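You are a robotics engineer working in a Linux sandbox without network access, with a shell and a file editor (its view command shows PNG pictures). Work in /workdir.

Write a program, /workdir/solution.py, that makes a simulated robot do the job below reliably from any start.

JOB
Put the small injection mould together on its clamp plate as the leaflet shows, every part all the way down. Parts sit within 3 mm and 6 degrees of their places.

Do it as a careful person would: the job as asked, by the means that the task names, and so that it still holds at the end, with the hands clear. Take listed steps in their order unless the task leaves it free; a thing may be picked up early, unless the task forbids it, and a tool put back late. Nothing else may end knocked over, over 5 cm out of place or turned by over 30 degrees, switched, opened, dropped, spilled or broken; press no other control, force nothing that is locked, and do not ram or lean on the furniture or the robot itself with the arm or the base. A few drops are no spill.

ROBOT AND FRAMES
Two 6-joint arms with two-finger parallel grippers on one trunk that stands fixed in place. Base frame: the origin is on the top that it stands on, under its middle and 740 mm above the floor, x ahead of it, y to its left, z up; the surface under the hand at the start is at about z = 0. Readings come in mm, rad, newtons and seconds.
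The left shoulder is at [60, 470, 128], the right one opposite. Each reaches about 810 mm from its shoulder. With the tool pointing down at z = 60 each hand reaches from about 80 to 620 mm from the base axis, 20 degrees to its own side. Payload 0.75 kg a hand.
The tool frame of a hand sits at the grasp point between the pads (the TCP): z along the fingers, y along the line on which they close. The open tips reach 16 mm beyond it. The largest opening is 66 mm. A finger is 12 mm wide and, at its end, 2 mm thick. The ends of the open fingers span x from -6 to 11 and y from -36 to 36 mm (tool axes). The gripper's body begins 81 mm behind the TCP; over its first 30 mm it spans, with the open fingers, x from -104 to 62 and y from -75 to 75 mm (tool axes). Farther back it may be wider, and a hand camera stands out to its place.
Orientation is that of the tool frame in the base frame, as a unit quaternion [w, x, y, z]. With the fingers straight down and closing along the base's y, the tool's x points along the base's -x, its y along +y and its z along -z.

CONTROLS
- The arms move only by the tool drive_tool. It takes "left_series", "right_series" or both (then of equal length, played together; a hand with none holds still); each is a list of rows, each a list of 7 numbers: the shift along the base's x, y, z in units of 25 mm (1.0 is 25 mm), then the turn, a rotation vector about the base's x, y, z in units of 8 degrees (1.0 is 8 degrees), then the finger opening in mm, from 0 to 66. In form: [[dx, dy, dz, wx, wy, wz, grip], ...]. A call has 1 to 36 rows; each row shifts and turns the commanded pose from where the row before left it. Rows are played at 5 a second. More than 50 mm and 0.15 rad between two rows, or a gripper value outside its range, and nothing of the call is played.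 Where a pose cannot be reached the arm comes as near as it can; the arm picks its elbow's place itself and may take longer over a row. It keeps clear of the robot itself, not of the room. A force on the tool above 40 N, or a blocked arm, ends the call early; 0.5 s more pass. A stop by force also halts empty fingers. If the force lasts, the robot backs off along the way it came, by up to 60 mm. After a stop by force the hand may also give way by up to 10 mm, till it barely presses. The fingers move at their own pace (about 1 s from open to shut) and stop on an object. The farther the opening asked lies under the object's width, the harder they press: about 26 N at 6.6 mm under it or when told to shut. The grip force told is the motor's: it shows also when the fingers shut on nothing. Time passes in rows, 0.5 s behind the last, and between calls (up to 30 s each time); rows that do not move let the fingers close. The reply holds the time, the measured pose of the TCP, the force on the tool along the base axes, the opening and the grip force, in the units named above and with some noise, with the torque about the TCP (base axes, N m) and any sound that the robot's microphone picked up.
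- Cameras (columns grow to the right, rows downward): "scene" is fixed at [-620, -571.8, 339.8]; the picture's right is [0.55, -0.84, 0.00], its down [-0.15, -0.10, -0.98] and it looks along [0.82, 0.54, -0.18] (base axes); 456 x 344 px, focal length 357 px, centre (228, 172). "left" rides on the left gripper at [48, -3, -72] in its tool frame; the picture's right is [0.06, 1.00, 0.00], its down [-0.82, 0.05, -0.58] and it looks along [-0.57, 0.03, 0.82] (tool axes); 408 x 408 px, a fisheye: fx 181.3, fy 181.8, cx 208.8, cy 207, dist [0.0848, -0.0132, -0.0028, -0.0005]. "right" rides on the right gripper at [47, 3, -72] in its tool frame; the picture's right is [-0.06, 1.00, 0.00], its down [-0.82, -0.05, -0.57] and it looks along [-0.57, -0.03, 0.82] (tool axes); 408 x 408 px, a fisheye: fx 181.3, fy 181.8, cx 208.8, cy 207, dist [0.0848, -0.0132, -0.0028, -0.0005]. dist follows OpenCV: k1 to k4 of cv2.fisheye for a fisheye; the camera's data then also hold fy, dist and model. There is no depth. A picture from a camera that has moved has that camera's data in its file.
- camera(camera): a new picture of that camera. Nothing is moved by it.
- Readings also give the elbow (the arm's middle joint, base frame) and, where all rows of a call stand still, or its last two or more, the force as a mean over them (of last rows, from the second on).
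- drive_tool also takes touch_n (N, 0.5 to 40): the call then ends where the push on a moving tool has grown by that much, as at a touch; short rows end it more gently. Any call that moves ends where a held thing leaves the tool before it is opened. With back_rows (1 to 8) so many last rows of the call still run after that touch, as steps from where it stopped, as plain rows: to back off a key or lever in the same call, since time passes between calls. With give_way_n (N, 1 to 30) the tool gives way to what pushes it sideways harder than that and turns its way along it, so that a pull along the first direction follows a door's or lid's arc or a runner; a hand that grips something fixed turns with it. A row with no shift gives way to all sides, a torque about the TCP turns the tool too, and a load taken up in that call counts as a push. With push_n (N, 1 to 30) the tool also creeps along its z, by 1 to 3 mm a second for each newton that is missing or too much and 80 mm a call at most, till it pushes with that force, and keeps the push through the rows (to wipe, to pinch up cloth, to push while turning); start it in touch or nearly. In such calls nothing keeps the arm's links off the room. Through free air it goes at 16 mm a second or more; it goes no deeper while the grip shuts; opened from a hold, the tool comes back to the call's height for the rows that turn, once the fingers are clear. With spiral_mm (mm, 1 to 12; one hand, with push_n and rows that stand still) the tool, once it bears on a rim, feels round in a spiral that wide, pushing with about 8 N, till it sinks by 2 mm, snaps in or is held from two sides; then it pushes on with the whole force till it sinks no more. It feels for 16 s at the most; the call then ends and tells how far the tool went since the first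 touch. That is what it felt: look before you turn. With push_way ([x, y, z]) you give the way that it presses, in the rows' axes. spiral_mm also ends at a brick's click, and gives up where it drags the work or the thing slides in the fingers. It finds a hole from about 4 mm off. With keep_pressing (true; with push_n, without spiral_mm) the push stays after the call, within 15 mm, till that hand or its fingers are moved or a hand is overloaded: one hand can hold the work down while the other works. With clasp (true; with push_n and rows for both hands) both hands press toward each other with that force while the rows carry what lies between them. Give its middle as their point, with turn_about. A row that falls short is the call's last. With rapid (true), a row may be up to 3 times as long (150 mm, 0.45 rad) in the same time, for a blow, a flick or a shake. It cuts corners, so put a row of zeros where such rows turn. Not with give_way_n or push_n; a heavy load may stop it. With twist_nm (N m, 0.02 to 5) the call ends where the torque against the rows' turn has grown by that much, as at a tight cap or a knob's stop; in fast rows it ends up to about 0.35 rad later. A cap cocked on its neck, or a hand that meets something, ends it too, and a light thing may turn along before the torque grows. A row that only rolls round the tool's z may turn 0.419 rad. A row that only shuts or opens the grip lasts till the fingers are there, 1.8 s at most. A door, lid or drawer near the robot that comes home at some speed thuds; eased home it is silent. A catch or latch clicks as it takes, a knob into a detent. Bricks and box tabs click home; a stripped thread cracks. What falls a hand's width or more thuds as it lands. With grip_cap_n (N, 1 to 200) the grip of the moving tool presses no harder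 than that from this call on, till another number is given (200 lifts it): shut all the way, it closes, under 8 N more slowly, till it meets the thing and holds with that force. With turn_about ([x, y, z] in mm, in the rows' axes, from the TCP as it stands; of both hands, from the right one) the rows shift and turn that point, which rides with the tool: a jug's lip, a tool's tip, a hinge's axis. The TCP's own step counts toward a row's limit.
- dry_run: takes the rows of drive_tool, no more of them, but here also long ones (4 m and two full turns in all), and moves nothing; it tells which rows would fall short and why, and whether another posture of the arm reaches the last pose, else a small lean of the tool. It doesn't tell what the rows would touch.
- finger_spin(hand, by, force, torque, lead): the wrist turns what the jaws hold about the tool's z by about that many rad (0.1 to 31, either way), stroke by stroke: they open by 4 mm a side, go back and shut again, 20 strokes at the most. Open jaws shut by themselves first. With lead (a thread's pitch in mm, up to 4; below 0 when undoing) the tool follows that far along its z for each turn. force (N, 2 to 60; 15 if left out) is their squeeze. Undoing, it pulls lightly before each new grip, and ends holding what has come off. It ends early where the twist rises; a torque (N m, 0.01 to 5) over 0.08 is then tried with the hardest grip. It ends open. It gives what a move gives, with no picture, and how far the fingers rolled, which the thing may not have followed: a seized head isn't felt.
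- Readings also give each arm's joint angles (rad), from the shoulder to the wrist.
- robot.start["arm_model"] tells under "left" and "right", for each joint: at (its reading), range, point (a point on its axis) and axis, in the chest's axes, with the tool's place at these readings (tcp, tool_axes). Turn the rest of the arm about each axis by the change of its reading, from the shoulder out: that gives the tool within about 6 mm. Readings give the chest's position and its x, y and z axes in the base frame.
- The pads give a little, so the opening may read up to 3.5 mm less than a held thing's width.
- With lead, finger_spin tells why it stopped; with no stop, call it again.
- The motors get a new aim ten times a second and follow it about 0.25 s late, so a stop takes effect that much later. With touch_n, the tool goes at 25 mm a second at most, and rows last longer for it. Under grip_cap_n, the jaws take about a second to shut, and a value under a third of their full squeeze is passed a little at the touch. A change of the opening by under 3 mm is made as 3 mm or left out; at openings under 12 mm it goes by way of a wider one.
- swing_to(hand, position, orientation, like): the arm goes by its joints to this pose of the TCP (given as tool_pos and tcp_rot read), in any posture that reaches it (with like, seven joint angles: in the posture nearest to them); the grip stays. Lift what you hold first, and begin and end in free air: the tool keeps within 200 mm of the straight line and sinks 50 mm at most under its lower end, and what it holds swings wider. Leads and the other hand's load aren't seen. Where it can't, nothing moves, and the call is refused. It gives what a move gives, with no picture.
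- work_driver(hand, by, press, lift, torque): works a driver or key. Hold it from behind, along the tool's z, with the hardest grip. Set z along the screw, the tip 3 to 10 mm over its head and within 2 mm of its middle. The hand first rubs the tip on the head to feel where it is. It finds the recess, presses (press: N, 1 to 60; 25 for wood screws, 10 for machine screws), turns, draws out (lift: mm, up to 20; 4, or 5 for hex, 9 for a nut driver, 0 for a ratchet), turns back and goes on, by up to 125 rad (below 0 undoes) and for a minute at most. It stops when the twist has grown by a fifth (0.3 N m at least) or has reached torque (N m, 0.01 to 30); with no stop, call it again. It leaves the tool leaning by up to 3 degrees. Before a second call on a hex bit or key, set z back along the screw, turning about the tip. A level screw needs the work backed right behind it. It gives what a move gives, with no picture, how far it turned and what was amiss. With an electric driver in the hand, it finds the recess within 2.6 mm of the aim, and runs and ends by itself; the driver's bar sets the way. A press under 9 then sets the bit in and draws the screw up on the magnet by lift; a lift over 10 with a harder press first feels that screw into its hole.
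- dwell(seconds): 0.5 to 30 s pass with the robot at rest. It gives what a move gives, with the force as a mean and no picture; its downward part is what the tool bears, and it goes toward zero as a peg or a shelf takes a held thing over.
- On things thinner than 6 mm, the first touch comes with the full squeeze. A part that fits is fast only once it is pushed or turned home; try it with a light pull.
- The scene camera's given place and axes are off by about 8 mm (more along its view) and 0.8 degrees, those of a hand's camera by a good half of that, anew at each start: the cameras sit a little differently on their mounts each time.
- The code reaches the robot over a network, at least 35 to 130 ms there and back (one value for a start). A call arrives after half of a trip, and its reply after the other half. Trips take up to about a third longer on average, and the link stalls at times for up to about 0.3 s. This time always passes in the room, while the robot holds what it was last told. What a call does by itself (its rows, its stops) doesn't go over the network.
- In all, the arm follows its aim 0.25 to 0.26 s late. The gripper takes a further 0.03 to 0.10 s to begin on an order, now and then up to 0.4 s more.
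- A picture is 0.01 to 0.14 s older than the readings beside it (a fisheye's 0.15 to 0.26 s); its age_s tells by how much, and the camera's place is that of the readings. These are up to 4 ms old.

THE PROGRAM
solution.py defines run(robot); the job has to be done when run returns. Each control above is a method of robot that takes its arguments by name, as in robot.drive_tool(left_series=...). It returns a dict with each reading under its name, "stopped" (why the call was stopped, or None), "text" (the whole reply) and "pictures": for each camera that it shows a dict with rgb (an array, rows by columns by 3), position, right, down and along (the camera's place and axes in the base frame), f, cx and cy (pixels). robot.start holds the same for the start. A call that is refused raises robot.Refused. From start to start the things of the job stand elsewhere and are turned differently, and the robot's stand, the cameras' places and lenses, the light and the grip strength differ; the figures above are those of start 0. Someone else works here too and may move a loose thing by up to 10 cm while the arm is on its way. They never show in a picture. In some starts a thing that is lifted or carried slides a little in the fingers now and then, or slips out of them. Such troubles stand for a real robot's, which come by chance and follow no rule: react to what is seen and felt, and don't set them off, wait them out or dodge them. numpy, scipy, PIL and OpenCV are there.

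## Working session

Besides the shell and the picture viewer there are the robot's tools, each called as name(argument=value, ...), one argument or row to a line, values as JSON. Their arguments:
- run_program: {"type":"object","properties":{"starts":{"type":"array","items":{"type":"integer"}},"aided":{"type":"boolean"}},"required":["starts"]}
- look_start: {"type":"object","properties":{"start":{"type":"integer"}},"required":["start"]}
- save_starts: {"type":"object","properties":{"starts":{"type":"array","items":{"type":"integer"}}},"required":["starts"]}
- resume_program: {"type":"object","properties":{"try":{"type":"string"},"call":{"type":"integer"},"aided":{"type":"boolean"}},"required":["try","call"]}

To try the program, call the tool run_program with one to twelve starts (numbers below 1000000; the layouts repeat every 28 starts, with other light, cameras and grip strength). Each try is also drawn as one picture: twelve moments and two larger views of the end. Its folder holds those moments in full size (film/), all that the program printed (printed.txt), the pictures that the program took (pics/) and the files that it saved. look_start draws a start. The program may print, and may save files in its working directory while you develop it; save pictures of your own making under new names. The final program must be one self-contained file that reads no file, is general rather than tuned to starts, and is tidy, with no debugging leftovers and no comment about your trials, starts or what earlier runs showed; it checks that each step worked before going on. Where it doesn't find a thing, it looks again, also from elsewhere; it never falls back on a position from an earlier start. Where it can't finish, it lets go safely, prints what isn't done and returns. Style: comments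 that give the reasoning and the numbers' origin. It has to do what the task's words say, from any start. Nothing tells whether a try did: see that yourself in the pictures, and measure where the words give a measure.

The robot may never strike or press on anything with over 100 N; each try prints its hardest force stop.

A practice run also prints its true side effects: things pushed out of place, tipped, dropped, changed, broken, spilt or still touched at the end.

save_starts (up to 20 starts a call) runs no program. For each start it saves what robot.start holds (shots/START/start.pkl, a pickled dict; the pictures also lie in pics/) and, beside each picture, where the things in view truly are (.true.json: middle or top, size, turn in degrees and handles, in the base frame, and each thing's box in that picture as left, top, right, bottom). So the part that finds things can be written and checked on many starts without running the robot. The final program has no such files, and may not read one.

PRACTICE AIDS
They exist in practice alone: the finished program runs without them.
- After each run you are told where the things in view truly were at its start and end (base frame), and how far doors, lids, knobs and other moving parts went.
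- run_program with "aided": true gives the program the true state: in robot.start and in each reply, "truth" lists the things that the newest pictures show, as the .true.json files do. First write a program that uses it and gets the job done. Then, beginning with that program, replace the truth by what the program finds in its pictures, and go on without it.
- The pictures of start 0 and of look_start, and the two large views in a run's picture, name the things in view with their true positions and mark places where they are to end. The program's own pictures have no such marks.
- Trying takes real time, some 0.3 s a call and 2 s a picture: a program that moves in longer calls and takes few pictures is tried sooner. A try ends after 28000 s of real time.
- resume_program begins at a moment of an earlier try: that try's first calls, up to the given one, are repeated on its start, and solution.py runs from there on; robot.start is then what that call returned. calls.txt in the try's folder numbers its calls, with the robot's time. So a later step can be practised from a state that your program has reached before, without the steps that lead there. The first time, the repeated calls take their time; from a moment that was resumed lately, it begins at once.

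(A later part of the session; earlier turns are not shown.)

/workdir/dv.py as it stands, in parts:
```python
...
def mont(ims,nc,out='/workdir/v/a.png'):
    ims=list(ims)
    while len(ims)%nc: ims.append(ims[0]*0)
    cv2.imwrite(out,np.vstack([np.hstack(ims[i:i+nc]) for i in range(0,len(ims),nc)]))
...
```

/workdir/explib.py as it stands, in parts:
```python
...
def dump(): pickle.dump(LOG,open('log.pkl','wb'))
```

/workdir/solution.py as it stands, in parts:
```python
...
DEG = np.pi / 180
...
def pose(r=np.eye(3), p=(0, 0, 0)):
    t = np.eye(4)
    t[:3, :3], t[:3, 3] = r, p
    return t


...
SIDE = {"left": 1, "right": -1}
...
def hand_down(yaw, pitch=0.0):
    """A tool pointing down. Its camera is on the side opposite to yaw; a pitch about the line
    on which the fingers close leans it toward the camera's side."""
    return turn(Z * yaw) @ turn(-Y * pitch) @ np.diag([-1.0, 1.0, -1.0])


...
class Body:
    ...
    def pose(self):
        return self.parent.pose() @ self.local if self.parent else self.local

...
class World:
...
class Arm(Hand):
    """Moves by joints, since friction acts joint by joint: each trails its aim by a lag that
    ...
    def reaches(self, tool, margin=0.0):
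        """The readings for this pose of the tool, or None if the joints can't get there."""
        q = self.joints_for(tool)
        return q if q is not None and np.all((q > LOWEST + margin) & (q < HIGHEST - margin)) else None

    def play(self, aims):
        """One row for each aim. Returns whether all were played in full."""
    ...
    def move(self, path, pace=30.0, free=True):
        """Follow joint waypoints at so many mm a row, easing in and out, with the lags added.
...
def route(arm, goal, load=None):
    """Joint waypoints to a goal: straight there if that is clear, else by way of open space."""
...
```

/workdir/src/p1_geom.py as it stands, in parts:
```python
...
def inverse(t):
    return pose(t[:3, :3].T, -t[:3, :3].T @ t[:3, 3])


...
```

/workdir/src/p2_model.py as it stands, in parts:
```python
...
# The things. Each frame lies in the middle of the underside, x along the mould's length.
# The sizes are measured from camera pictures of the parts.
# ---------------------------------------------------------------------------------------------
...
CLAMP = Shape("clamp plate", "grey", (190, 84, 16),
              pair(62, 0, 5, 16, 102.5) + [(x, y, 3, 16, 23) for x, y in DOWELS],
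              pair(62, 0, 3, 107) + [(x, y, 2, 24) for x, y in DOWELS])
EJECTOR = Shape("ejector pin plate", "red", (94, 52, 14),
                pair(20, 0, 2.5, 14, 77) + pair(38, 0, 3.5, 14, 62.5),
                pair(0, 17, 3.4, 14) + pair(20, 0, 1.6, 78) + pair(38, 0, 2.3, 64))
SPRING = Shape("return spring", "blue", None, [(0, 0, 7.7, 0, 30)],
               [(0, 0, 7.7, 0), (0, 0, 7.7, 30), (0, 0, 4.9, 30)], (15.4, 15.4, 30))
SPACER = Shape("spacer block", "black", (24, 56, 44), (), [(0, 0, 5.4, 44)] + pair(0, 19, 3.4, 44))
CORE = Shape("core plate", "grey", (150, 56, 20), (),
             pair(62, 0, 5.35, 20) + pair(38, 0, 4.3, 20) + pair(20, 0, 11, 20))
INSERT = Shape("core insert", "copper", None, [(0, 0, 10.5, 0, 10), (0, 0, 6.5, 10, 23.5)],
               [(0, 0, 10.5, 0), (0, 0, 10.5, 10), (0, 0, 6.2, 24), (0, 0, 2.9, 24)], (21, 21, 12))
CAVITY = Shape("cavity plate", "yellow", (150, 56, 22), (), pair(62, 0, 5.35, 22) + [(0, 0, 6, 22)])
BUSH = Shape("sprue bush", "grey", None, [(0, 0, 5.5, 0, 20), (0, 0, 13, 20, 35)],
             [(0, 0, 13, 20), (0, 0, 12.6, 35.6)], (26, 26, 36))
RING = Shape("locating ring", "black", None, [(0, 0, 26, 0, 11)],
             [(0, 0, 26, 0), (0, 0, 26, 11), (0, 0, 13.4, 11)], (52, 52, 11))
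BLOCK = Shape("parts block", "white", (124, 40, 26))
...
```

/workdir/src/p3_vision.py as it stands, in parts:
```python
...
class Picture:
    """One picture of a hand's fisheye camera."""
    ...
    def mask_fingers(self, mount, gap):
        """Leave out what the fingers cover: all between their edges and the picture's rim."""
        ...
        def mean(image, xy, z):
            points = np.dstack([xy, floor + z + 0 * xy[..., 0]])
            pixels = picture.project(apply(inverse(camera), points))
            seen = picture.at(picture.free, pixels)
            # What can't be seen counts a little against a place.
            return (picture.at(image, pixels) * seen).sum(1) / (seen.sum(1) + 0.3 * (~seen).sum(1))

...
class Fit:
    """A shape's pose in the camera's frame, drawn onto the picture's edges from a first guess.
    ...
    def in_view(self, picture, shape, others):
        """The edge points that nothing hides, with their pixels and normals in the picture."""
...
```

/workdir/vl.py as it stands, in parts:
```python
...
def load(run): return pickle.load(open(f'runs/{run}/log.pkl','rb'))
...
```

View /workdir/runs/010_start2/film.png

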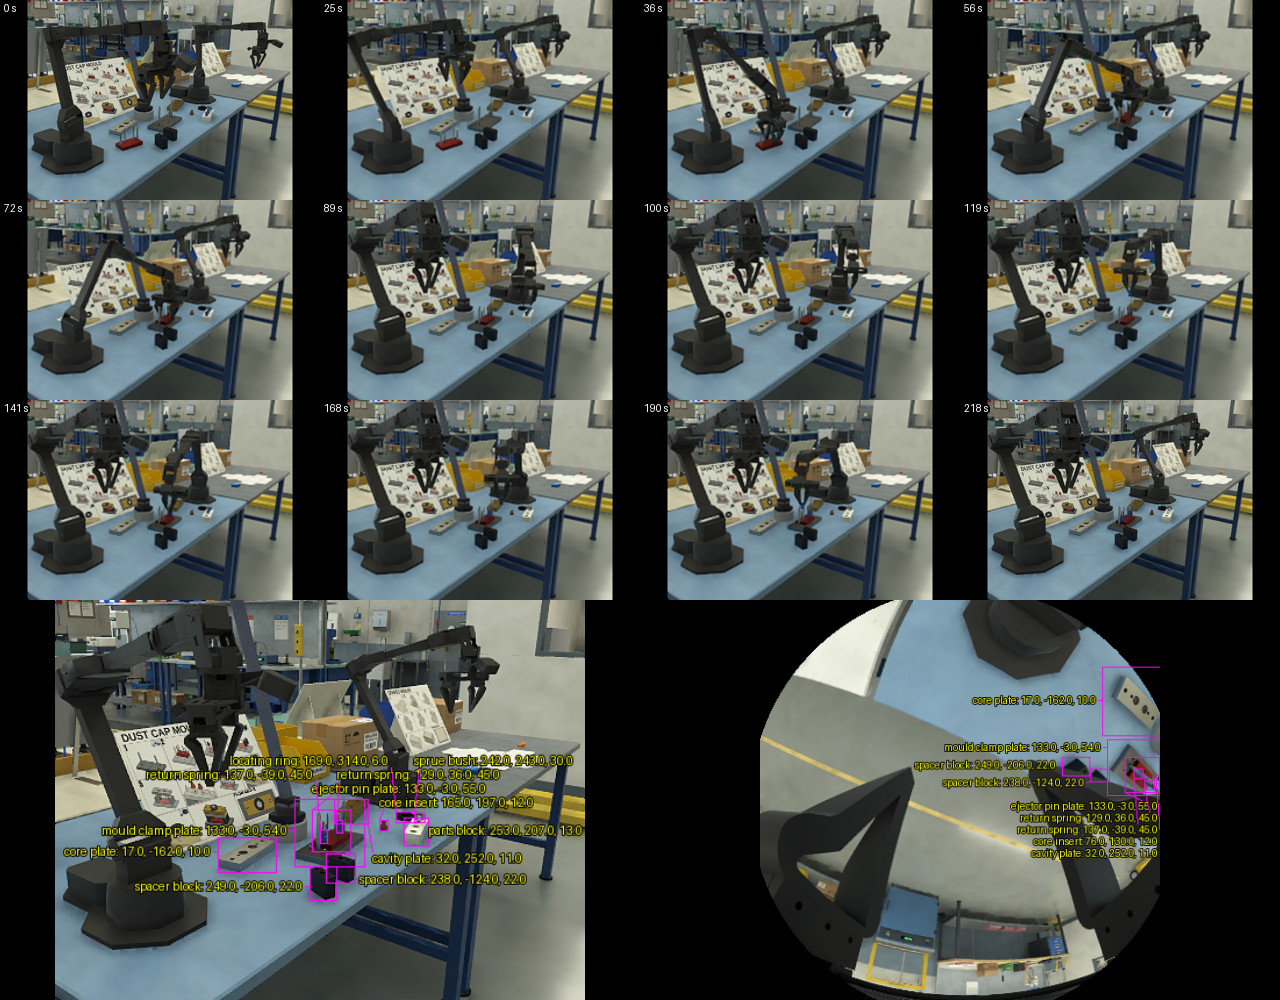

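```bash
cd /workdir && cat > ov.py <<'E'
"""ov.py run n1 n2 ... [-s scale] [-b l,t,r,b] [-n (no overlay)] : overlays of the logged state on the logged pictures"""
from dv import *
import os
a=sys.argv[1:];sc=2;box=(64,20,344,260);nc=3;plain='-n' in a
if plain: a.remove('-n')
for o in ('-s','-b','-c'):
    if o in a:
        i=a.index(o);v=a[i+1];del a[i:i+2]
        if o=='-s': sc=float(v)
        elif o=='-c': nc=int(v)
        else: box=tuple(map(int,v.split(',')))
SH={s.name:s for s in (CLAMP,EJECTOR,SPRING,SPACER,CORE,INSERT,CAVITY,BUSH,RING,BLOCK)}
ims=[]
for x in a:
    if '_' in x:
        LG=pickle.load(open(f'runs/{x}/log.pkl','rb'));C={e[4]:e for e in LG if e[0]=='call'};S={e[1]:e for e in LG if e[0]=='state'};continue
    n=int(x);_,_,h,cam,mount,gap,bodies,_=S[n]
    pic=Picture(C[n][3]['pictures'][h]);pic.mask_fingers(mount,gap)
    im=(255*(pic.rgb[:,:,::-1]/255)**.75)
    if not plain: im[~pic.free]=im[~pic.free]*.85+(0,0,25)
    im=cv2.resize(im.astype(np.uint8),None,fx=sc,fy=sc,interpolation=cv2.INTER_CUBIC)
    for i,(name,T,lost,seen) in enumerate(bodies):
        if T is None or plain: continue
        f=Fit.__new__(Fit);f.pose=inverse(cam)@T
        oth=[(SH[o[0]],inverse(o[1])@cam,.4) for k,o in enumerate(bodies) if k!=i and o[1] is not None and not o[2]]
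        for u in f.in_view(pic,SH[name],oth)[1]: cv2.circle(im,tuple(((u+.5)*sc*16-8).round().astype(int)),11,(0,0,255) if lost else (0,255,0) if seen else (0,255,255),-1,cv2.LINE_AA,4)
    im=im[int(box[1]*sc):int(box[3]*sc),int(box[0]*sc):int(box[2]*sc)].copy()
    cv2.putText(im,x,(5,18),0,.6,(255,255,255),2);ims.append(im)
if os.path.exists('v/a.png'): os.remove('v/a.png')
mont(ims,min(nc,len(ims)))
E
cat > mv.py <<'E'
from dv import *
LG=pickle.load(open(f'runs/{sys.argv[1]}/log.pkl','rb'));a,b=map(int,sys.argv[2:4]);n=0;last={}
np.set_printoptions(precision=1,suppress=True,linewidth=200)
f=lambda v:' '.join(f'{x:6.1f}' for x in v)
for e in LG:
    if e[0]=='call': n=e[4];r=e[3]
    if e[0]=='move':
        _,h,t,q,aim,lag,args=e
        if a<=n<=b and h in last: print(f'{n:3d} want',f((t-last[h])*1e3),'| err',f((q-t)*1e3),'| lag',f((q-aim)*1e3),'| F',f(r[h+'_force']))
        last[h]=q
    if e[0]=='note' and a<=n<=b: print('   ',e[1][:60])
E
python3 mv.py 010_start2 21 85; python3 ov.py 010_start2 20 22 31 57 72 87
```

```text
 21 want   39.5  865.8 -1003.3    8.6  150.4 -162.8 | err    3.7   21.2  -13.9   11.1   -2.4   13.8 | lag   -2.9   -3.0   18.3    5.4   -7.5    3.0 | F   -3.1   -9.5   -5.8
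      look 22 r ejpl:0.91/0.3 clpl:0.95/2.2 spbl:0.99/0.9
        held [ 8.97 -0.04 20.66] [ 0.06  0.16 -0.08] gap 51.70
 23 want  192.1   -1.5    1.9    1.7   -2.1   -1.6 | err   -0.7    7.9   -8.5   -1.9   -0.3    3.6 | lag   -4.7    5.5    6.9    7.2   -0.8   -0.4 | F   -0.1   -4.2   -2.5
 24 want    0.7  -43.6   46.4  -12.1  -22.8   -8.1 | err   -0.6   25.3    8.9   -9.9  -11.2   -5.9 | lag   -5.3   42.1    2.8   11.4   -1.5   -2.9 | F    2.6   10.1   -1.2
 25 want    0.6  -25.3   -8.9    9.9   11.2    5.9 | err   -0.4    2.0   -9.7    7.2    6.9    8.1 | lag   -5.7   44.1   16.3    5.3   -5.1   -5.1 | F    0.8   -0.8   -6.7
      look 26 r ejpl:0.91/0.1 clpl:0.84/1.8 copl:0.59/1.6 spbl:0
        held [ 8.99 -0.05 20.65] [ 0.07  0.18 -0.06] gap 51.70
 27 want   -1.4   83.3  198.9   -6.4 -282.0  -10.7 | err    1.7  -10.6   14.1   -4.3   -7.9   -6.3 | lag    0.2   -9.1   10.3   12.9   -3.3   -4.2 | F   -0.3    1.3    0.6
 28 want   -1.7    0.0    0.0    4.2   -9.1    0.0 | err    0.6    1.0    0.1    4.2    3.8    0.0 | lag    0.8   -1.0   13.2    5.6    2.9   -6.2 | F   -0.3   -5.0   -2.1
 29 want    0.0    0.0    0.0   -4.1   -4.0    0.0 | err    0.5    0.1   -0.4   -2.7   -6.4    0.0 | lag   -2.0   -0.9   12.8   13.2   -3.5   -6.2 | F   -0.7   -1.4   -2.0
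 30 want   -1.0    0.0    0.0    2.6    6.9    0.0 | err    0.5    0.1    0.6    1.2    1.5    0.0 | lag    1.3   -0.7   13.7    4.4   -9.8   -6.2 | F    0.2   -3.6   -1.3
      look 31 r ejpl:0.86/0.1 clpl:0.73/1.5
        held [ 8.97 -0.06 20.64] [ 0.08  0.18 -0.05] gap 51.70
 32 want   -0.3   -1.7    1.5    0.7   -7.1    5.8 | err    3.3    2.4   -4.0   -9.7    2.2    9.2 | lag   -2.4    0.3   11.2    4.7    1.2   -0.8 | F    0.4   -1.5   -0.7
 33 want   -3.4    0.0    0.0    9.9    2.7   -9.3 | err    0.5   -0.2    0.3    4.1   -0.4   -2.7 | lag    1.8    0.2   13.4    8.2   -9.8   -1.3 | F   -1.3   -3.6   -2.6
 34 want   -0.5    0.0    0.0   -4.2    0.0    0.0 | err   -0.5    0.3   -0.5   -6.1    1.5    0.0 | lag    1.3    0.5   12.9   10.0   -2.8   -2.6 | F   -0.7   -5.3   -1.7
 35 want    0.5    0.0    0.0    6.0   -0.9    0.0 | err   -0.2   -0.1    0.4    4.1   -0.8   -9.0 | lag   -5.7    0.4   13.5    8.6    0.3  -11.6 | F    0.3   -2.7   -0.1
 36 want    0.0    0.0    0.0   -4.1    0.0   11.8 | err    0.8    0.1   -0.2   -4.6   -2.2   -2.8 | lag   -1.2    0.4   13.3    8.9   -6.6  -14.4 | F   -0.6   -3.0   -2.1
 37 want   -0.6    0.0    0.0    4.6    2.7    0.0 | err    0.0   -0.1    0.0   -0.9   -0.6    0.0 | lag    1.8    0.3   13.3    4.7  -10.5   -8.0 | F    0.2    1.3   -0.6
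    miss 0.23
 38 want    0.0   33.1    0.0    0.0    0.0    0.0 | err    0.3   -2.1   -3.5    2.1   -0.4    4.0 | lag   -1.6  -11.2    9.8    9.4   -5.2   -4.0 | F   -0.9   -6.5    2.3
    engaged -7.06
 39 want   -0.3    9.3    8.9   -1.1  -20.9   -1.3 | err    0.3  -12.2   -3.5    2.1   11.1   -0.7 | lag    2.1  -21.3    2.6   12.0   11.9   -2.3 | F   -1.1   -1.8   19.5
    level 10.00 16.81
 41 want   -5.0  -95.5 -230.2   -1.4  325.1   -0.4 | err   -0.8   -6.0  -11.0   -1.9    7.4   12.4 | lag   -2.7   33.9   13.8    8.0   -3.1   -2.0 | F   -0.4   -1.7   -4.3
      look 43 r clpl:0.95/1.3 copl:0.56/1.4 ejpl:0.92/1.1 spbl:0
    verify True [ 0.08  0.33 -0.09 -0.    0.01  0.  ]
    PLAN return spring 38.00 left pitch 0.00 at [266.63 163.37] 
 44 want -1465.8 -966.9  658.4   -3.6  326.5 -340.4 | err   -1.6  -21.1  -22.2   -1.4   12.3   -1.6 | lag    0.2   18.7  -16.1    8.5    1.8   -3.2 | F    3.9   -0.2    2.9
 45 want -1032.4  601.9 -161.3   12.3 -438.4 -509.2 | err   -9.0   -8.5   10.0    6.0   -5.9   -8.8 | lag   -0.2  -15.3   18.4   -1.8    3.7    0.6 | F   -2.9    6.2   -0.9
      look 46 l clpl:0.65/0.6 pabl:0.99/1.4 spbu:0.59/0.3 coin:0
 47 want   14.2   72.6  160.9  -10.7 -236.5   11.3 | err   -4.3   -0.7   13.5    4.1   -2.8   -3.3 | lag   -4.5  -15.9   -0.9    3.7    2.7   -2.7 | F    1.0   -1.7    2.5
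      look 48 l pabl:0.99/0.9 spbu:0.75/2.1 coin:0.85/0.5 resp:0
 49 want    5.6   65.4   48.1   -4.0 -123.1    3.4 | err    3.1   -3.9   10.1   -6.1   -3.0    5.6 | lag   -1.4  -19.8    5.1   -2.4    0.5    3.0 | F    0.1   -1.3    2.3
 50 want   -3.2    0.0    0.0    6.0  -15.7    0.0 | err   -2.0    0.0    0.4    3.4   -5.1    0.0 | lag    0.0  -12.8    9.5   -1.0   -3.7    2.7 | F   -0.9   -0.7    2.6
 51 want    1.9    0.0    0.0   -3.2    4.6    0.0 | err   -1.8   -0.1    0.1    3.3   -4.5   -3.0 | lag   -4.9  -12.9    9.6    4.1   -8.2   -0.3 | F    1.6   -2.4    1.7
 52 want    1.9    0.0    0.0   -3.3    4.3    0.0 | err    3.4    1.1   -0.9   -4.0    1.5    3.0 | lag   -1.5  -11.7    8.7    0.1   -6.7    5.0 | F   -0.6   -1.4    0.7
 54 want    0.0 -141.3 -235.8    0.3  378.0   -0.8 | err    3.7   10.2   -7.1   -2.0   -2.5   -1.2 | lag    1.6   20.9   20.7   -5.6   -9.6    3.8 | F    0.0    0.2   -4.4
      look 55 l resp:0.81/2.1 clpl:0.76/0.7 pabl:0.99/1.4 spbu:0
        held [ 3.07  0.11 36.87] [ 0.1  -1.79  0.  ] gap 13.80
 56 want -234.8  255.6 -342.2    1.0  119.8 -267.3 | err   -0.1    7.3   -5.3    3.6   -4.1   -1.7 | lag    0.5  -12.5   22.5   -0.0  -11.3    3.2 | F   -3.1    7.4   -2.2
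      look 57 l resp:0.81/0.7 clpl:0.88/0.7 pabl:0.84/1.0 ejpl:0
        held [ 2.94  0.11 37.09] [ 0.12 -2.04  0.  ] gap 13.80
 58 want -202.0   -0.4    0.4   -0.8   -1.3    1.1 | err    2.4   -4.0    6.9    3.4   -1.8    0.9 | lag    3.0  -11.7   24.0    2.2   -9.0    2.3 | F   -1.1    5.7   -1.0
 59 want   -2.4   -9.0   12.3   -5.9  -10.5    3.1 | err   -3.1    9.8   -0.5    3.7    4.9   -3.1 | lag   -0.1   23.4   -0.6    5.9    1.7   -4.0 | F    1.7   -6.8    1.5
 60 want    3.1   -9.8    0.5   -3.7   -4.9    3.1 | err   -0.8    7.0    4.8   -1.2   -3.4    0.9 | lag   -6.0   30.4    4.3    4.7   -1.8   -3.1 | F    1.1   -7.2    1.1
 61 want    0.8   -7.0   -4.8    1.2    3.4   -0.9 | err    2.0   -0.1   -5.6    7.7    3.3   -5.1 | lag   -4.0   30.3   18.3    5.1   -7.5   -0.9 | F   -0.1   -0.2   -4.3
 62 want   -2.3    0.0    0.0   -7.4    0.0    0.0 | err   -3.0   -0.7   -0.3    3.3   -3.9   -3.0 | lag   -2.4   22.6   12.6    8.4   -7.9   -2.6 | F    0.7   -6.7    0.7
 63 want    3.0    0.0    0.0   -3.4    7.6    0.0 | err    0.2    0.0    0.9   -2.0   -6.9   -2.0 | lag   -7.0   22.7   13.6    6.4  -15.4   -1.6 | F    0.8   -4.8   -1.1
 64 want    0.0    0.0    0.0    0.0    5.9    0.0 | err    1.6    0.1    0.6   -1.7    4.5    2.0 | lag   -2.6   22.7   13.5    0.7  -10.9    2.4 | F   -0.2   -3.5   -2.4
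 65 want   -1.8    0.0    0.0    3.7   -5.2    0.0 | err    1.7   -0.4   -0.6    1.2   -2.0    0.0 | lag    0.3   22.3   12.4   -0.9    0.3    0.4 | F    0.4   -2.4   -0.5
 66 want   -1.7    0.0    0.0    0.0    0.0    0.0 | err   -1.2   -0.3    1.2    0.0   -2.5   -4.0 | lag   -0.9   22.0   13.6    3.1   -8.5   -3.6 | F    1.4   -5.7    0.3
 67 want    0.0    0.0    0.0    0.0    3.8    0.0 | err    0.0    0.0    0.0    0.0   -3.8    0.0 | lag   -3.4   22.0   13.0    3.1  -16.9    0.3 | F    0.9   -6.5   -0.2
      look 68 l resp:0.88/0.4 clpl:0.97/1.4 pabl:0.92/0.7 ejpl:0
        held [ 3.06  0.12 36.92] [ 0.08 -2.    0.  ] gap 13.80
 69 want    2.8   27.7  100.2   -2.7 -123.4   14.1 | err    2.2   -3.1    8.7   -2.3   -7.8   -7.1 | lag   -4.8  -15.0    5.9    5.2   -6.8  -10.7 | F   -1.1   -0.7    2.0
 70 want   -2.2    3.1   -8.7    2.3    7.8    7.1 | err   -1.4    1.9    1.0    4.4    5.7    3.9 | lag   -1.1  -13.1   24.4    3.2  -14.3   -6.9 | F   -1.1    6.7   -2.5
 71 want    1.4    0.0    0.0   -4.5   -6.7    0.0 | err    1.6    0.6   -1.3   -0.6   -0.1   -2.0 | lag   -6.0   -6.1   16.1    8.7   -2.2   -4.6 | F   -0.9    3.8   -0.2
      look 72 l resp:0.92/0.4 clpl:0.93/1.7 ejpl:0.93/1.1 coin:0
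        held [ 3.08  0.15 36.8 ] [ 0.04 -1.98  0.  ] gap 13.80
 73 want   -0.5   -1.2    1.9   -0.7   -1.5    0.1 | err   -0.0    0.9   -1.8   -0.6    4.7   -2.1 | lag   -0.7   -5.8   15.6    4.6  -11.4   -4.7 | F   -0.1    4.8   -1.5
 74 want    0.0    0.0    0.0    0.9   -2.5    0.0 | err    0.2    0.4    0.1    1.2   -2.6    2.0 | lag   -3.9   -5.4   15.7    2.8   -4.8   -0.6 | F   -1.3    3.5    0.3
 75 want   -0.3    0.0    0.0   -1.2    2.5    0.0 | err   -0.1   -0.2    0.2   -0.9    2.8   -2.0 | lag   -0.8   -5.6   15.8    7.9  -14.3   -4.6 | F    0.1    2.1   -0.6
 76 want    0.0    0.0    0.0    0.9   -3.0    0.0 | err   -0.1    0.4   -0.6    1.1   -0.7    0.0 | lag   -4.2   -5.2   15.3    2.7   -3.6   -2.6 | F   -0.8    3.0    0.4
 77 want    0.0    0.0    0.0   -1.0    1.4    0.0 | err   -0.1   -0.3   -0.1   -1.0    0.7    0.0 | lag   -4.2   -5.4   15.2    7.8  -14.7   -2.6 | F   -0.8    1.9   -0.9
 78 want    0.2    0.0    0.0    1.0   -0.6    0.0 | err    2.5   -0.1    0.4    0.4   -3.1    0.0 | lag   -5.0   -5.5   15.6    2.0   -6.5   -2.6 | F   -0.4    0.8    0.4
    miss 1.36
 79 want    0.0   32.6    0.0    0.0    0.0    0.0 | err    1.0   -1.9   -0.1   -1.5   -1.9    0.0 | lag   -3.1  -15.6   15.5    3.7  -11.4   -2.6 | F   -1.1    0.7    1.6
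    engaged -8.17
 80 want   -3.5    0.3   43.5    0.9  -58.6    1.8 | err    0.7   -0.7   -1.4    2.7    2.8    5.2 | lag    0.0  -14.4    2.2    4.3   -0.7   -2.8 | F    0.4   -0.8    2.0
    level 59 59.71
 81 want   -0.7   13.5   23.2   -2.8  -37.4   -5.0 | err    0.7   -1.8    2.1   -2.2   -3.0   -0.0 | lag    0.0  -15.5    5.7    6.6   -6.4    2.8 | F    0.5   -2.3    2.8
    level 47 47.19
 82 want   -0.7   15.9   18.0    2.1  -31.2    0.3 | err    0.6   -1.7    3.4   -2.2   -4.6    6.7 | lag   -0.1  -15.4    7.1   -0.6   -8.1   -1.3 | F    0.5   -4.2    2.5
    level 35 34.78
 83 want   -0.6   15.7   13.5    2.1  -26.3   -6.5 | err    0.7   -6.7   -4.6   -2.0    6.3    1.5 | lag    0.0  -20.5   -0.9   -0.4    2.8    4.4 | F    0.0   -1.7   15.8
    level 24.00 28.27
 85 want   -0.2  -77.7 -176.4    0.4  254.1   -1.9 | err    0.2    1.1   -4.2    2.6    2.2   -7.1 | lag   -3.9   31.0   20.2    4.2  -13.2   -4.2 | F    0.1    0.2   -4.0
```

View /workdir/v/a.png

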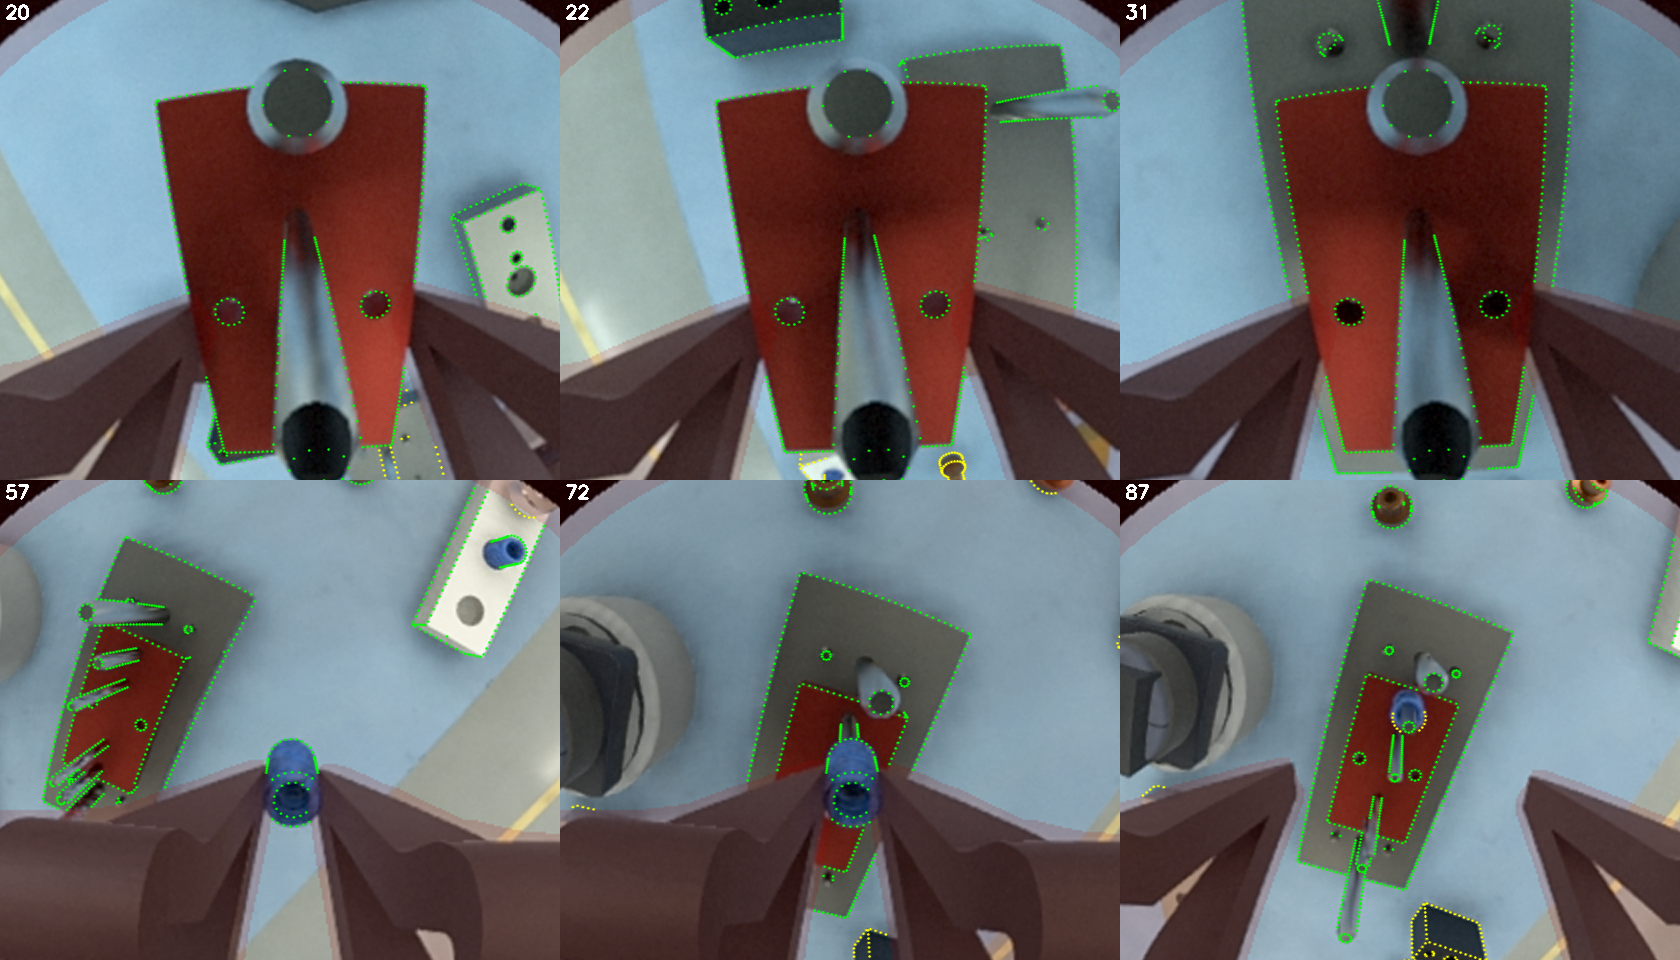

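```bash
cd /workdir && sed -n 33,36p runs/010_start2/calls.txt | cut -c1-420; cat > mv2.py <<'E'
from dv import *
LG=pickle.load(open(f'runs/{sys.argv[1]}/log.pkl','rb'));a,b=map(int,sys.argv[2:4]);n=0;last={}
f=lambda v:' '.join(f'{x:6.1f}' for x in v)
for e in LG:
    if e[0]=='call': n=e[4];r=e[3];kw=e[2]
    if e[0]=='move':
        _,h,t,q,aim,lag,args=e
        if a<=n<=b and h in last: print(f'{n:3d} {len(kw[h+"_series"])} daim',f((aim-last[h][1])*1e3),'| dq',f((q-last[h][0])*1e3),'| lag',f((q-aim)*1e3),r['time_s'])
        last[h]=q,aim
E
python3 mv2.py 010_start2 28 38;python3 mv2.py 010_start2 62 79; python3 mv2.py 010_start2 100 120
```

```text
33 62.8 s drive_tool
34 64.2 s drive_tool
35 65.6 s drive_tool
36 67.2 s drive_tool
 28 5 daim   -1.7   -7.0   -2.8   15.7  -11.5    2.0 | dq   -1.1    1.0    0.1    8.3   -5.4    0.0 | lag    0.8   -1.0   13.2    5.6    2.9   -6.2 56.1
 29 4 daim    3.2    0.0    0.0  -14.4   -4.0    0.0 | dq    0.5    0.1   -0.4   -6.8  -10.3    0.0 | lag   -2.0   -0.9   12.8   13.2   -3.5   -6.2 57.6
 30 4 daim   -3.8    0.0   -0.3   12.5   14.7    0.0 | dq   -0.5    0.1    0.6    3.8    8.4    0.0 | lag    1.3   -0.7   13.7    4.4   -9.8   -6.2 59.0
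 32 4 daim    6.7   -0.3    0.0   -9.3  -15.9    9.7 | dq    3.1    0.7   -2.5   -9.0   -4.9   15.0 | lag   -2.4    0.3   11.2    4.7    1.2   -0.8 61.5
 33 4 daim   -7.0    0.0   -1.9   10.6   13.4  -11.5 | dq   -2.9   -0.2    0.3   14.1    2.3  -12.0 | lag    1.8    0.2   13.4    8.2   -9.8   -1.3 62.8
 34 4 daim   -0.5    0.0    0.0  -12.1   -5.4    1.3 | dq   -1.0    0.3   -0.5  -10.4    1.5    0.0 | lag    1.3    0.5   12.9   10.0   -2.8   -2.6 64.2
 35 4 daim    7.3    0.0   -0.1   11.5   -4.8    0.0 | dq    0.4   -0.1    0.4   10.1   -1.7   -9.0 | lag   -5.7    0.4   13.5    8.6    0.3  -11.6 65.6
 36 5 daim   -3.7    0.0    0.0   -9.0    4.7   11.8 | dq    0.8    0.1   -0.2   -8.7   -2.2    9.0 | lag   -1.2    0.4   13.3    8.9   -6.6  -14.4 67.2
 37 4 daim   -3.6    0.0    0.0    7.9    6.0   -6.4 | dq   -0.6   -0.1    0.0    3.8    2.1    0.0 | lag    1.8    0.3   13.3    4.7  -10.5   -8.0 68.7
 38 8 daim    3.7   42.5    0.0   -2.6   -5.6    0.0 | dq    0.3   31.0   -3.5    2.1   -0.4    4.0 | lag   -1.6  -11.2    9.8    9.4   -5.2   -4.0 70.8
 62 4 daim   -6.8    7.0    5.3   -7.4   -3.5   -1.3 | dq   -5.2   -0.7   -0.3   -4.1   -3.9   -3.0 | lag   -2.4   22.6   12.6    8.4   -7.9   -2.6 111.8
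 63 4 daim    7.7    0.0    0.0   -3.4    8.2   -3.0 | dq    3.2    0.0    0.9   -5.4    0.7   -2.0 | lag   -7.0   22.7   13.6    6.4  -15.4   -1.6 113.2
 64 4 daim   -2.7    0.0    0.6    3.9    5.9   -2.0 | dq    1.6    0.1    0.6   -1.7   10.4    2.0 | lag   -2.6   22.7   13.5    0.7  -10.9    2.4 114.6
 65 4 daim   -3.0    0.0    0.6    6.6  -18.4    2.0 | dq   -0.1   -0.4   -0.6    5.0   -7.2    0.0 | lag    0.3   22.3   12.4   -0.9    0.3    0.4 116.0
 66 4 daim   -1.7    0.0    0.0   -4.0    6.4    0.0 | dq   -2.9   -0.3    1.2    0.0   -2.5   -4.0 | lag   -0.9   22.0   13.6    3.1   -8.5   -3.6 117.4
 67 4 daim    2.5    0.0    0.6    0.0    8.4   -3.9 | dq    0.0    0.0    0.0    0.0    0.0    0.0 | lag   -3.4   22.0   13.0    3.1  -16.9    0.3 118.8
 69 8 daim    6.4   61.7  116.0   -7.1 -141.2   18.0 | dq    5.0   24.6  108.9   -5.0 -131.1    7.0 | lag   -4.8  -15.0    5.9    5.2   -6.8  -10.7 121.5
 70 4 daim   -7.3    3.1  -26.2    8.7   20.9    7.1 | dq   -3.6    5.0   -7.7    6.7   13.5   11.0 | lag   -1.1  -13.1   24.4    3.2  -14.3   -6.9 123.0
 71 4 daim    7.9   -6.4    7.0  -10.5  -18.8   -4.3 | dq    3.0    0.6   -1.3   -5.0   -6.8   -2.0 | lag   -6.0   -6.1   16.1    8.7   -2.2   -4.6 124.4
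 73 4 daim   -5.8   -0.6    0.6    2.7   12.3   -1.9 | dq   -0.5   -0.4    0.0   -1.3    3.2   -2.0 | lag   -0.7   -5.8   15.6    4.6  -11.4   -4.7 126.0
 74 4 daim    3.4    0.0    0.0    3.8  -11.6   -2.1 | dq    0.2    0.4    0.1    2.1   -5.1    2.0 | lag   -3.9   -5.4   15.7    2.8   -4.8   -0.6 127.4
 75 4 daim   -3.5    0.0    0.0   -7.2   14.7    2.0 | dq   -0.4   -0.2    0.2   -2.2    5.2   -2.0 | lag   -0.8   -5.6   15.8    7.9  -14.3   -4.6 128.8
 76 4 daim    3.4    0.0    0.0    7.2  -14.3   -2.0 | dq   -0.1    0.4   -0.6    2.0   -3.7    0.0 | lag   -4.2   -5.2   15.3    2.7   -3.6   -2.6 130.2
 77 4 daim   -0.1    0.0    0.0   -7.2   13.1    0.0 | dq   -0.1   -0.3   -0.1   -2.0    2.1    0.0 | lag   -4.2   -5.4   15.2    7.8  -14.7   -2.6 131.6
 78 4 daim    3.6    0.0    0.0    7.2  -11.8    0.0 | dq    2.8   -0.1    0.4    1.5   -3.6    0.0 | lag   -5.0   -5.5   15.6    2.0   -6.5   -2.6 133.0
 79 7 daim   -0.9   40.8    0.0   -3.2    2.9    0.0 | dq    1.0   30.8   -0.1   -1.5   -1.9    0.0 | lag   -3.1  -15.6   15.5    3.7  -11.4   -2.6 135.0
100 8 daim -171.1   -6.8    7.4    4.7   -8.1    0.6 | dq -172.3   -2.1    0.0    2.9    0.1   -1.0 | lag   -1.6  -14.7   34.9    2.4  -18.3   -2.9 171.4
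101 4 daim    8.6  -51.7   41.5   -2.5  -30.4   18.9 | dq    2.8   -4.2   21.4   -0.3  -24.1   15.0 | lag   -7.4   32.8   14.8    4.6  -12.1   -6.8 172.8
102 4 daim   -7.3  -13.8  -30.9   -0.4   25.3    0.8 | dq   -0.6   -8.8  -23.9   -2.2   26.0    2.0 | lag   -0.7   37.8   21.8    2.7  -11.4   -5.6 174.2
103 4 daim    3.4   -5.0   37.9   10.9  -27.2   -8.5 | dq   -0.2  -14.0   37.8    8.9  -33.2   -4.0 | lag   -4.3   28.8   21.7    0.7  -17.4   -1.1 175.6
104 4 daim    3.4   53.9  -29.3  -10.9   20.4    8.5 | dq   -0.7   10.8  -15.4   -4.3   17.7    0.0 | lag   -8.4  -14.3   35.6    7.4  -20.0   -9.6 177.0
106 8 daim    1.5   -6.2  159.8   -2.4 -149.9    2.8 | dq    4.3   -1.2  146.6   -4.9 -148.8    4.0 | lag   -5.6   -9.3   22.4    5.0  -19.0   -8.4 179.7
107 4 daim   -7.7  -47.1  -20.5   12.6   11.9  -11.7 | dq   -4.6   -4.3  -17.8    8.8   18.3   -4.0 | lag   -2.4   33.4   25.1    1.1  -12.6   -0.7 181.1
108 4 daim    8.4   -1.2   21.9  -15.2  -11.4   10.9 | dq    5.1   -0.2    5.0  -10.6   -7.8    6.0 | lag   -5.7   34.4    8.2    5.7   -9.0   -5.6 182.5
109 4 daim   -7.4    7.0   -7.0   12.8    9.7   -4.0 | dq   -4.2   -0.1    1.7   10.9   -1.3   -4.0 | lag   -2.5   27.2   16.8    3.9  -20.0   -5.6 183.9
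110 4 daim    7.5    0.0    0.0  -12.1    3.8   -4.0 | dq    3.0    0.9   -1.0   -7.4    8.5    0.0 | lag   -6.9   28.1   15.8    8.7  -15.3   -1.6 185.4
111 4 daim   -7.0    0.7    0.0    3.4  -11.9    0.0 | dq    0.1   -0.0    0.3   -2.0   -1.7    0.0 | lag    0.2   27.4   16.1    3.3   -5.1   -1.6 186.8
113 4 daim   -2.6    0.0    0.0    4.6   -3.6   -0.0 | dq   -3.6   -0.4    1.0    2.1  -10.7    0.0 | lag   -0.8   27.0   17.1    0.9  -12.3   -1.6 188.9
114 4 daim    9.9    0.0    0.0    0.7   13.9    0.0 | dq    6.0   -0.0   -0.0    1.0    7.0    0.0 | lag   -4.8   27.0   17.1    1.1  -19.3   -1.6 190.3
115 4 daim   -9.2    0.0    0.0   -3.6    0.6    0.0 | dq   -5.3   -0.4    0.1   -0.7    9.3    0.0 | lag   -0.8   26.6   17.1    4.0  -10.6   -1.6 191.7
116 4 daim    9.3    0.0    0.0   -0.7   -9.0    0.0 | dq    3.8    0.3    0.1   -2.1   -9.0    0.0 | lag   -6.4   26.9   17.3    2.7  -10.6   -1.6 193.1
117 4 daim   -9.1    0.0    0.0    4.4    4.3    0.0 | dq   -1.8    0.2   -0.1    2.1   -0.3    0.0 | lag    0.9   27.1   17.1    0.4  -15.2   -1.6 194.5
118 4 daim   -1.6    0.0    0.0    0.5   -0.3    0.0 | dq   -2.4   -0.2    0.1    0.8    0.2    0.0 | lag    0.1   26.9   17.2    0.7  -14.7   -1.6 195.9
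119 8 daim    4.3   72.8    0.0   -3.7    0.2    0.0 | dq    0.0   32.9    0.8    0.0   -2.1    0.0 | lag   -4.1  -13.0   18.0    4.4  -17.0   -1.6 198.1
120 8 daim    6.0  -60.8   69.9   -4.5  -73.3    5.8 | dq    3.3  -17.2   58.6   -3.3  -62.3    2.0 | lag   -6.7   30.7    6.7    5.7   -6.0   -5.4 200.3
```

```bash
cd /workdir && cat src/p[0-6]*.py > solution.py && cat >> solution.py <<'E'
import pickle
PAT={'step':[0],'exc1':[1,1,0],'exc2':[2,2,0],'exc2b':[2,2,2,0],'dith':[1,-.8,.6,-.4,.2,0],'dith2':[1,1,-.7,-.7,.4,.4,-.2,-.2,0],'dith3':[2,-2,1.6,-1.3,1,-.8,.6,-.4,.2,0],'over':[1.5,1.5,-.5,0]}
def run(robot):
    w=World();arms=[Arm(robot,w,n) for n in SIDE];rng=np.random.default_rng(1);out=[]
    for a in arms[::-1]:
        s=SIDE[a.name];a.move(route(a,a.reaches(pose(hand_down(-s*30*DEG),(250,s*480,290)))),40)
    a=arms[0]
    q0=a.reaches(pose(hand_down(-85*DEG,8*DEG),(150,0,200)));a.move(route(a,q0),40);base=a.aim.copy()
    for mode,amp in (('light',np.array([8,0,0,15,20,15])*1e-3),('all',np.array([8,-35,-20,15,20,15])*1e-3)):
        for name,p in PAT.items():
            for i in range(9):
                t=base+rng.uniform(-.3,.3,6)*amp
                q=a.q.copy();aim=a.aim.copy()
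                a.play([t+amp*k for k in p]+[t])
                out.append((mode,name,a.q-a.aim,a.aim-aim,a.q-q))
    pickle.dump(out,open('out.pkl','wb'))
E
```

```text
(no output)
```

run_program(
  starts=[2,3],
  aided=true,
)

```text
start 2: the program crashed; ended at 163 s after 96 calls; force stops 0; side effects: none; picture: runs/011_start2/film.png
truly, at the start (base frame, mm): mould clamp plate middle [133.0, -3.0, 54.0], turned 96.0 degrees; spacer block middle [238.0, -124.0, 22.0], turned 87.0 degrees; spacer block middle [249.0, -206.0, 22.0], turned 69.0 degrees; ejector pin plate middle [145.0, -273.0, 39.0], turned 74.0 degrees; return spring middle [264.0, 166.0, 31.0], turned 105.0 degrees; return spring middle [253.0, 203.0, 31.0], turned 105.0 degrees; core plate middle [17.0, -162.0, 10.0], turned 100.0 degrees; core insert middle [165.0, 197.0, 12.0], turned 84.0 degrees; cavity plate middle [32.0, 252.0, 11.0], turned 106.0 degrees; sprue bush middle [242.0, 243.0, 30.0], turned 105.0 degrees; locating ring middle [169.0, 314.0, 6.0], turned 97.0 degrees; parts block middle [252.0, 207.0, 13.0], turned 105.0 degrees
truly, at the end (base frame, mm): mould clamp plate middle [133.0, -3.0, 54.0], turned 96.0 degrees; spacer block middle [238.0, -124.0, 22.0], turned 87.0 degrees; spacer block middle [249.0, -206.0, 22.0], turned 69.0 degrees; ejector pin plate middle [145.0, -273.0, 39.0], turned 74.0 degrees; return spring middle [264.0, 166.0, 31.0], turned 105.0 degrees; return spring middle [253.0, 203.0, 31.0], turned 105.0 degrees; core plate middle [17.0, -162.0, 10.0], turned 100.0 degrees; core insert middle [76.0, 130.0, 12.0], turned 79.0 degrees; core insert middle [165.0, 197.0, 12.0], turned 84.0 degrees; cavity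 plate middle [32.0, 252.0, 11.0], turned 106.0 degrees; sprue bush middle [242.0, 243.0, 30.0], turned 105.0 degrees; locating ring middle [169.0, 314.0, 6.0], turned 97.0 degrees; parts block middle [252.0, 207.0, 13.0], turned 105.0 degrees; mould leaflet middle [-212.0, -72.0, 133.0], turned 89.0 degrees
Traceback (most recent call last):
  File "solution.py", line 1113, in run
    a.play([t+amp*k for k in p]+[t])
    ~~~~~~^^^^^^^^^^^^^^^^^^^^^^^^^^
  File "solution.py", line 866, in play
    reply = self.robot.drive_tool(**{self.name + "_series": np.array(rows).tolist()})
Refused: row 1 steps farther than a row can; nothing moved

start 3: the program crashed; ended at 161 s after 96 calls; force stops 0; side effects: none; picture: runs/011_start3/film.png
truly, at the start (base frame, mm): mould clamp plate middle [135.0, -5.0, 54.0], turned -78.0 degrees; spacer block middle [3.0, 128.0, 22.0], turned -98.0 degrees; spacer block middle [39.0, 251.0, 22.0], turned -56.0 degrees; ejector pin plate middle [148.0, 224.0, 39.0], turned -115.0 degrees; return spring middle [48.0, -207.0, 31.0], turned -99.0 degrees; return spring middle [42.0, -245.0, 31.0], turned -99.0 degrees; core plate middle [265.0, 140.0, 10.0], turned -108.0 degrees; core insert middle [157.0, -140.0, 12.0], turned -68.0 degrees; core insert middle [104.0, -147.0, 12.0], turned -60.0 degrees; cavity plate middle [261.0, -240.0, 11.0], turned -111.0 degrees; sprue bush middle [36.0, -286.0, 30.0], turned -99.0 degrees; locating ring middle [152.0, -314.0, 6.0], turned -87.0 degrees; mould leaflet middle [456.0, 64.0, 133.0], turned -85.0 degrees; parts block middle [42.0, -249.0, 13.0], turned -99.0 degrees
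truly, at the end (base frame, mm): mould clamp plate middle [135.0, -5.0, 54.0], turned -78.0 degrees; spacer block middle [3.0, 128.0, 22.0], turned -98.0 degrees; spacer block middle [39.0, 251.0, 22.0], turned -56.0 degrees; ejector pin plate middle [148.0, 224.0, 39.0], turned -115.0 degrees; return spring middle [48.0, -207.0, 31.0], turned -99.0 degrees; return spring middle [42.0, -245.0, 31.0], turned -99.0 degrees; core plate middle [265.0, 140.0, 10.0], turned -108.0 degrees; core insert middle [157.0, -140.0, 12.0], turned -68.0 degrees; core insert middle [104.0, -147.0, 12.0], turned -60.0 degrees; cavity plate middle [261.0, -240.0, 11.0], turned -111.0 degrees; sprue bush middle [36.0, -286.0, 30.0], turned -99.0 degrees; locating ring middle [152.0, -314.0, 6.0], turned -87.0 degrees; mould leaflet middle [456.0, 64.0, 133.0], turned -85.0 degrees; parts block middle [42.0, -249.0, 13.0], turned -99.0 degrees
Traceback (most recent call last):
  File "solution.py", line 1113, in run
    a.play([t+amp*k for k in p]+[t])
    ~~~~~~^^^^^^^^^^^^^^^^^^^^^^^^^^
  File "solution.py", line 866, in play
    reply = self.robot.drive_tool(**{self.name + "_series": np.array(rows).tolist()})
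Refused: row 1 steps farther than a row can; nothing moved
```

```bash
cd /workdir && python3 - <<'E'
import pickle,numpy as np,glob
f=lambda v:' '.join(f'{x:5.1f}' for x in v)
for r in sorted(glob.glob('runs/011*')):
    o=pickle.load(open(r+'/out.pkl','rb'));print(r)
    for k in dict.fromkeys((e[0],e[1]) for e in o):
        L=np.array([e[2] for e in o if e[:2]==k])*1e3
        print(f'{k[0]:5s} {k[1]:6s}',f(L.mean(0)),'|',f(L.std(0)))
E
```

```text
Traceback (most recent call last):
  File "<stdin>", line 4, in <module>
FileNotFoundError: [Errno 2] No such file or directory: 'runs/011_start2/out.pkl'
```

```bash
cd /workdir && sed -i "s/np.array(\[8,-35,-20,15,20,15\])/np.array([8,-28,14,15,15,15])/; s/a.play(\[t+amp\*k for k in p\]+\[t\])/a.play(a.spaced([t+amp*k for k in p]))/" solution.py && tail -8 solution.py
```

```text
    for mode,amp in (('light',np.array([8,0,0,15,20,15])*1e-3),('all',np.array([8,-28,14,15,15,15])*1e-3)):
        for name,p in PAT.items():
            for i in range(9):
                t=base+rng.uniform(-.3,.3,6)*amp
                q=a.q.copy();aim=a.aim.copy()
                a.play(a.spaced([t+amp*k for k in p]))
                out.append((mode,name,a.q-a.aim,a.aim-aim,a.q-q))
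    pickle.dump(out,open('out.pkl','wb'))
```

run_program(
  starts=[2,3],
  aided=true,
)

```text
start 2: the program ran to its end; ended at 272 s after 147 calls; force stops 0; side effects: none; picture: runs/012_start2/film.png
truly, at the start (base frame, mm): mould clamp plate middle [133.0, -3.0, 54.0], turned 96.0 degrees; spacer block middle [238.0, -124.0, 22.0], turned 87.0 degrees; spacer block middle [249.0, -206.0, 22.0], turned 69.0 degrees; ejector pin plate middle [145.0, -273.0, 39.0], turned 74.0 degrees; return spring middle [264.0, 166.0, 31.0], turned 105.0 degrees; return spring middle [253.0, 203.0, 31.0], turned 105.0 degrees; core plate middle [17.0, -162.0, 10.0], turned 100.0 degrees; core insert middle [165.0, 197.0, 12.0], turned 84.0 degrees; cavity plate middle [32.0, 252.0, 11.0], turned 106.0 degrees; sprue bush middle [242.0, 243.0, 30.0], turned 105.0 degrees; locating ring middle [169.0, 314.0, 6.0], turned 97.0 degrees; parts block middle [252.0, 207.0, 13.0], turned 105.0 degrees
truly, at the end (base frame, mm): mould clamp plate middle [133.0, -3.0, 54.0], turned 96.0 degrees; spacer block middle [238.0, -124.0, 22.0], turned 87.0 degrees; spacer block middle [249.0, -206.0, 22.0], turned 69.0 degrees; ejector pin plate middle [145.0, -273.0, 39.0], turned 74.0 degrees; return spring middle [264.0, 166.0, 31.0], turned 105.0 degrees; return spring middle [253.0, 203.0, 31.0], turned 105.0 degrees; core plate middle [17.0, -162.0, 10.0], turned 100.0 degrees; core insert middle [76.0, 130.0, 12.0], turned 79.0 degrees; core insert middle [165.0, 197.0, 12.0], turned 84.0 degrees; cavity plate middle [32.0, 252.0, 11.0], turned 106.0 degrees; sprue bush middle [242.0, 243.0, 30.0], turned 105.0 degrees; locating ring middle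 [169.0, 314.0, 6.0], turned 97.0 degrees; parts block middle [252.0, 207.0, 13.0], turned 105.0 degrees; mould leaflet middle [-212.0, -72.0, 133.0], turned 89.0 degrees

start 3: the program ran to its end; ended at 268 s after 147 calls; force stops 0; side effects: none; picture: runs/012_start3/film.png
truly, at the start (base frame, mm): mould clamp plate middle [135.0, -5.0, 54.0], turned -78.0 degrees; spacer block middle [3.0, 128.0, 22.0], turned -98.0 degrees; spacer block middle [39.0, 251.0, 22.0], turned -56.0 degrees; ejector pin plate middle [148.0, 224.0, 39.0], turned -115.0 degrees; return spring middle [48.0, -207.0, 31.0], turned -99.0 degrees; return spring middle [42.0, -245.0, 31.0], turned -99.0 degrees; core plate middle [265.0, 140.0, 10.0], turned -108.0 degrees; core insert middle [157.0, -140.0, 12.0], turned -68.0 degrees; core insert middle [104.0, -147.0, 12.0], turned -60.0 degrees; cavity plate middle [261.0, -240.0, 11.0], turned -111.0 degrees; sprue bush middle [36.0, -286.0, 30.0], turned -99.0 degrees; locating ring middle [152.0, -314.0, 6.0], turned -87.0 degrees; mould leaflet middle [456.0, 64.0, 133.0], turned -85.0 degrees; parts block middle [42.0, -249.0, 13.0], turned -99.0 degrees
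truly, at the end (base frame, mm): mould clamp plate middle [135.0, -5.0, 54.0], turned -78.0 degrees; spacer block middle [3.0, 128.0, 22.0], turned -98.0 degrees; spacer block middle [39.0, 251.0, 22.0], turned -56.0 degrees; ejector pin plate middle [148.0, 224.0, 39.0], turned -115.0 degrees; return spring middle [48.0, -207.0, 31.0], turned -99.0 degrees; return spring middle [42.0, -245.0, 31.0], turned -99.0 degrees; core plate middle [265.0, 140.0, 10.0], turned -108.0 degrees; core insert middle [157.0, -140.0, 12.0], turned -68.0 degrees; core insert middle [104.0, -147.0, 12.0], turned -60.0 degrees; cavity plate middle [261.0, -240.0, 11.0], turned -111.0 degrees; sprue bush middle [36.0, -286.0, 30.0], turned -99.0 degrees; locating ring middle [152.0, -314.0, 6.0], turned -87.0 degrees; parts block middle [42.0, -249.0, 13.0], turned -99.0 degrees; mould leaflet middle [456.0, 64.0, 133.0], turned -85.0 degrees
```

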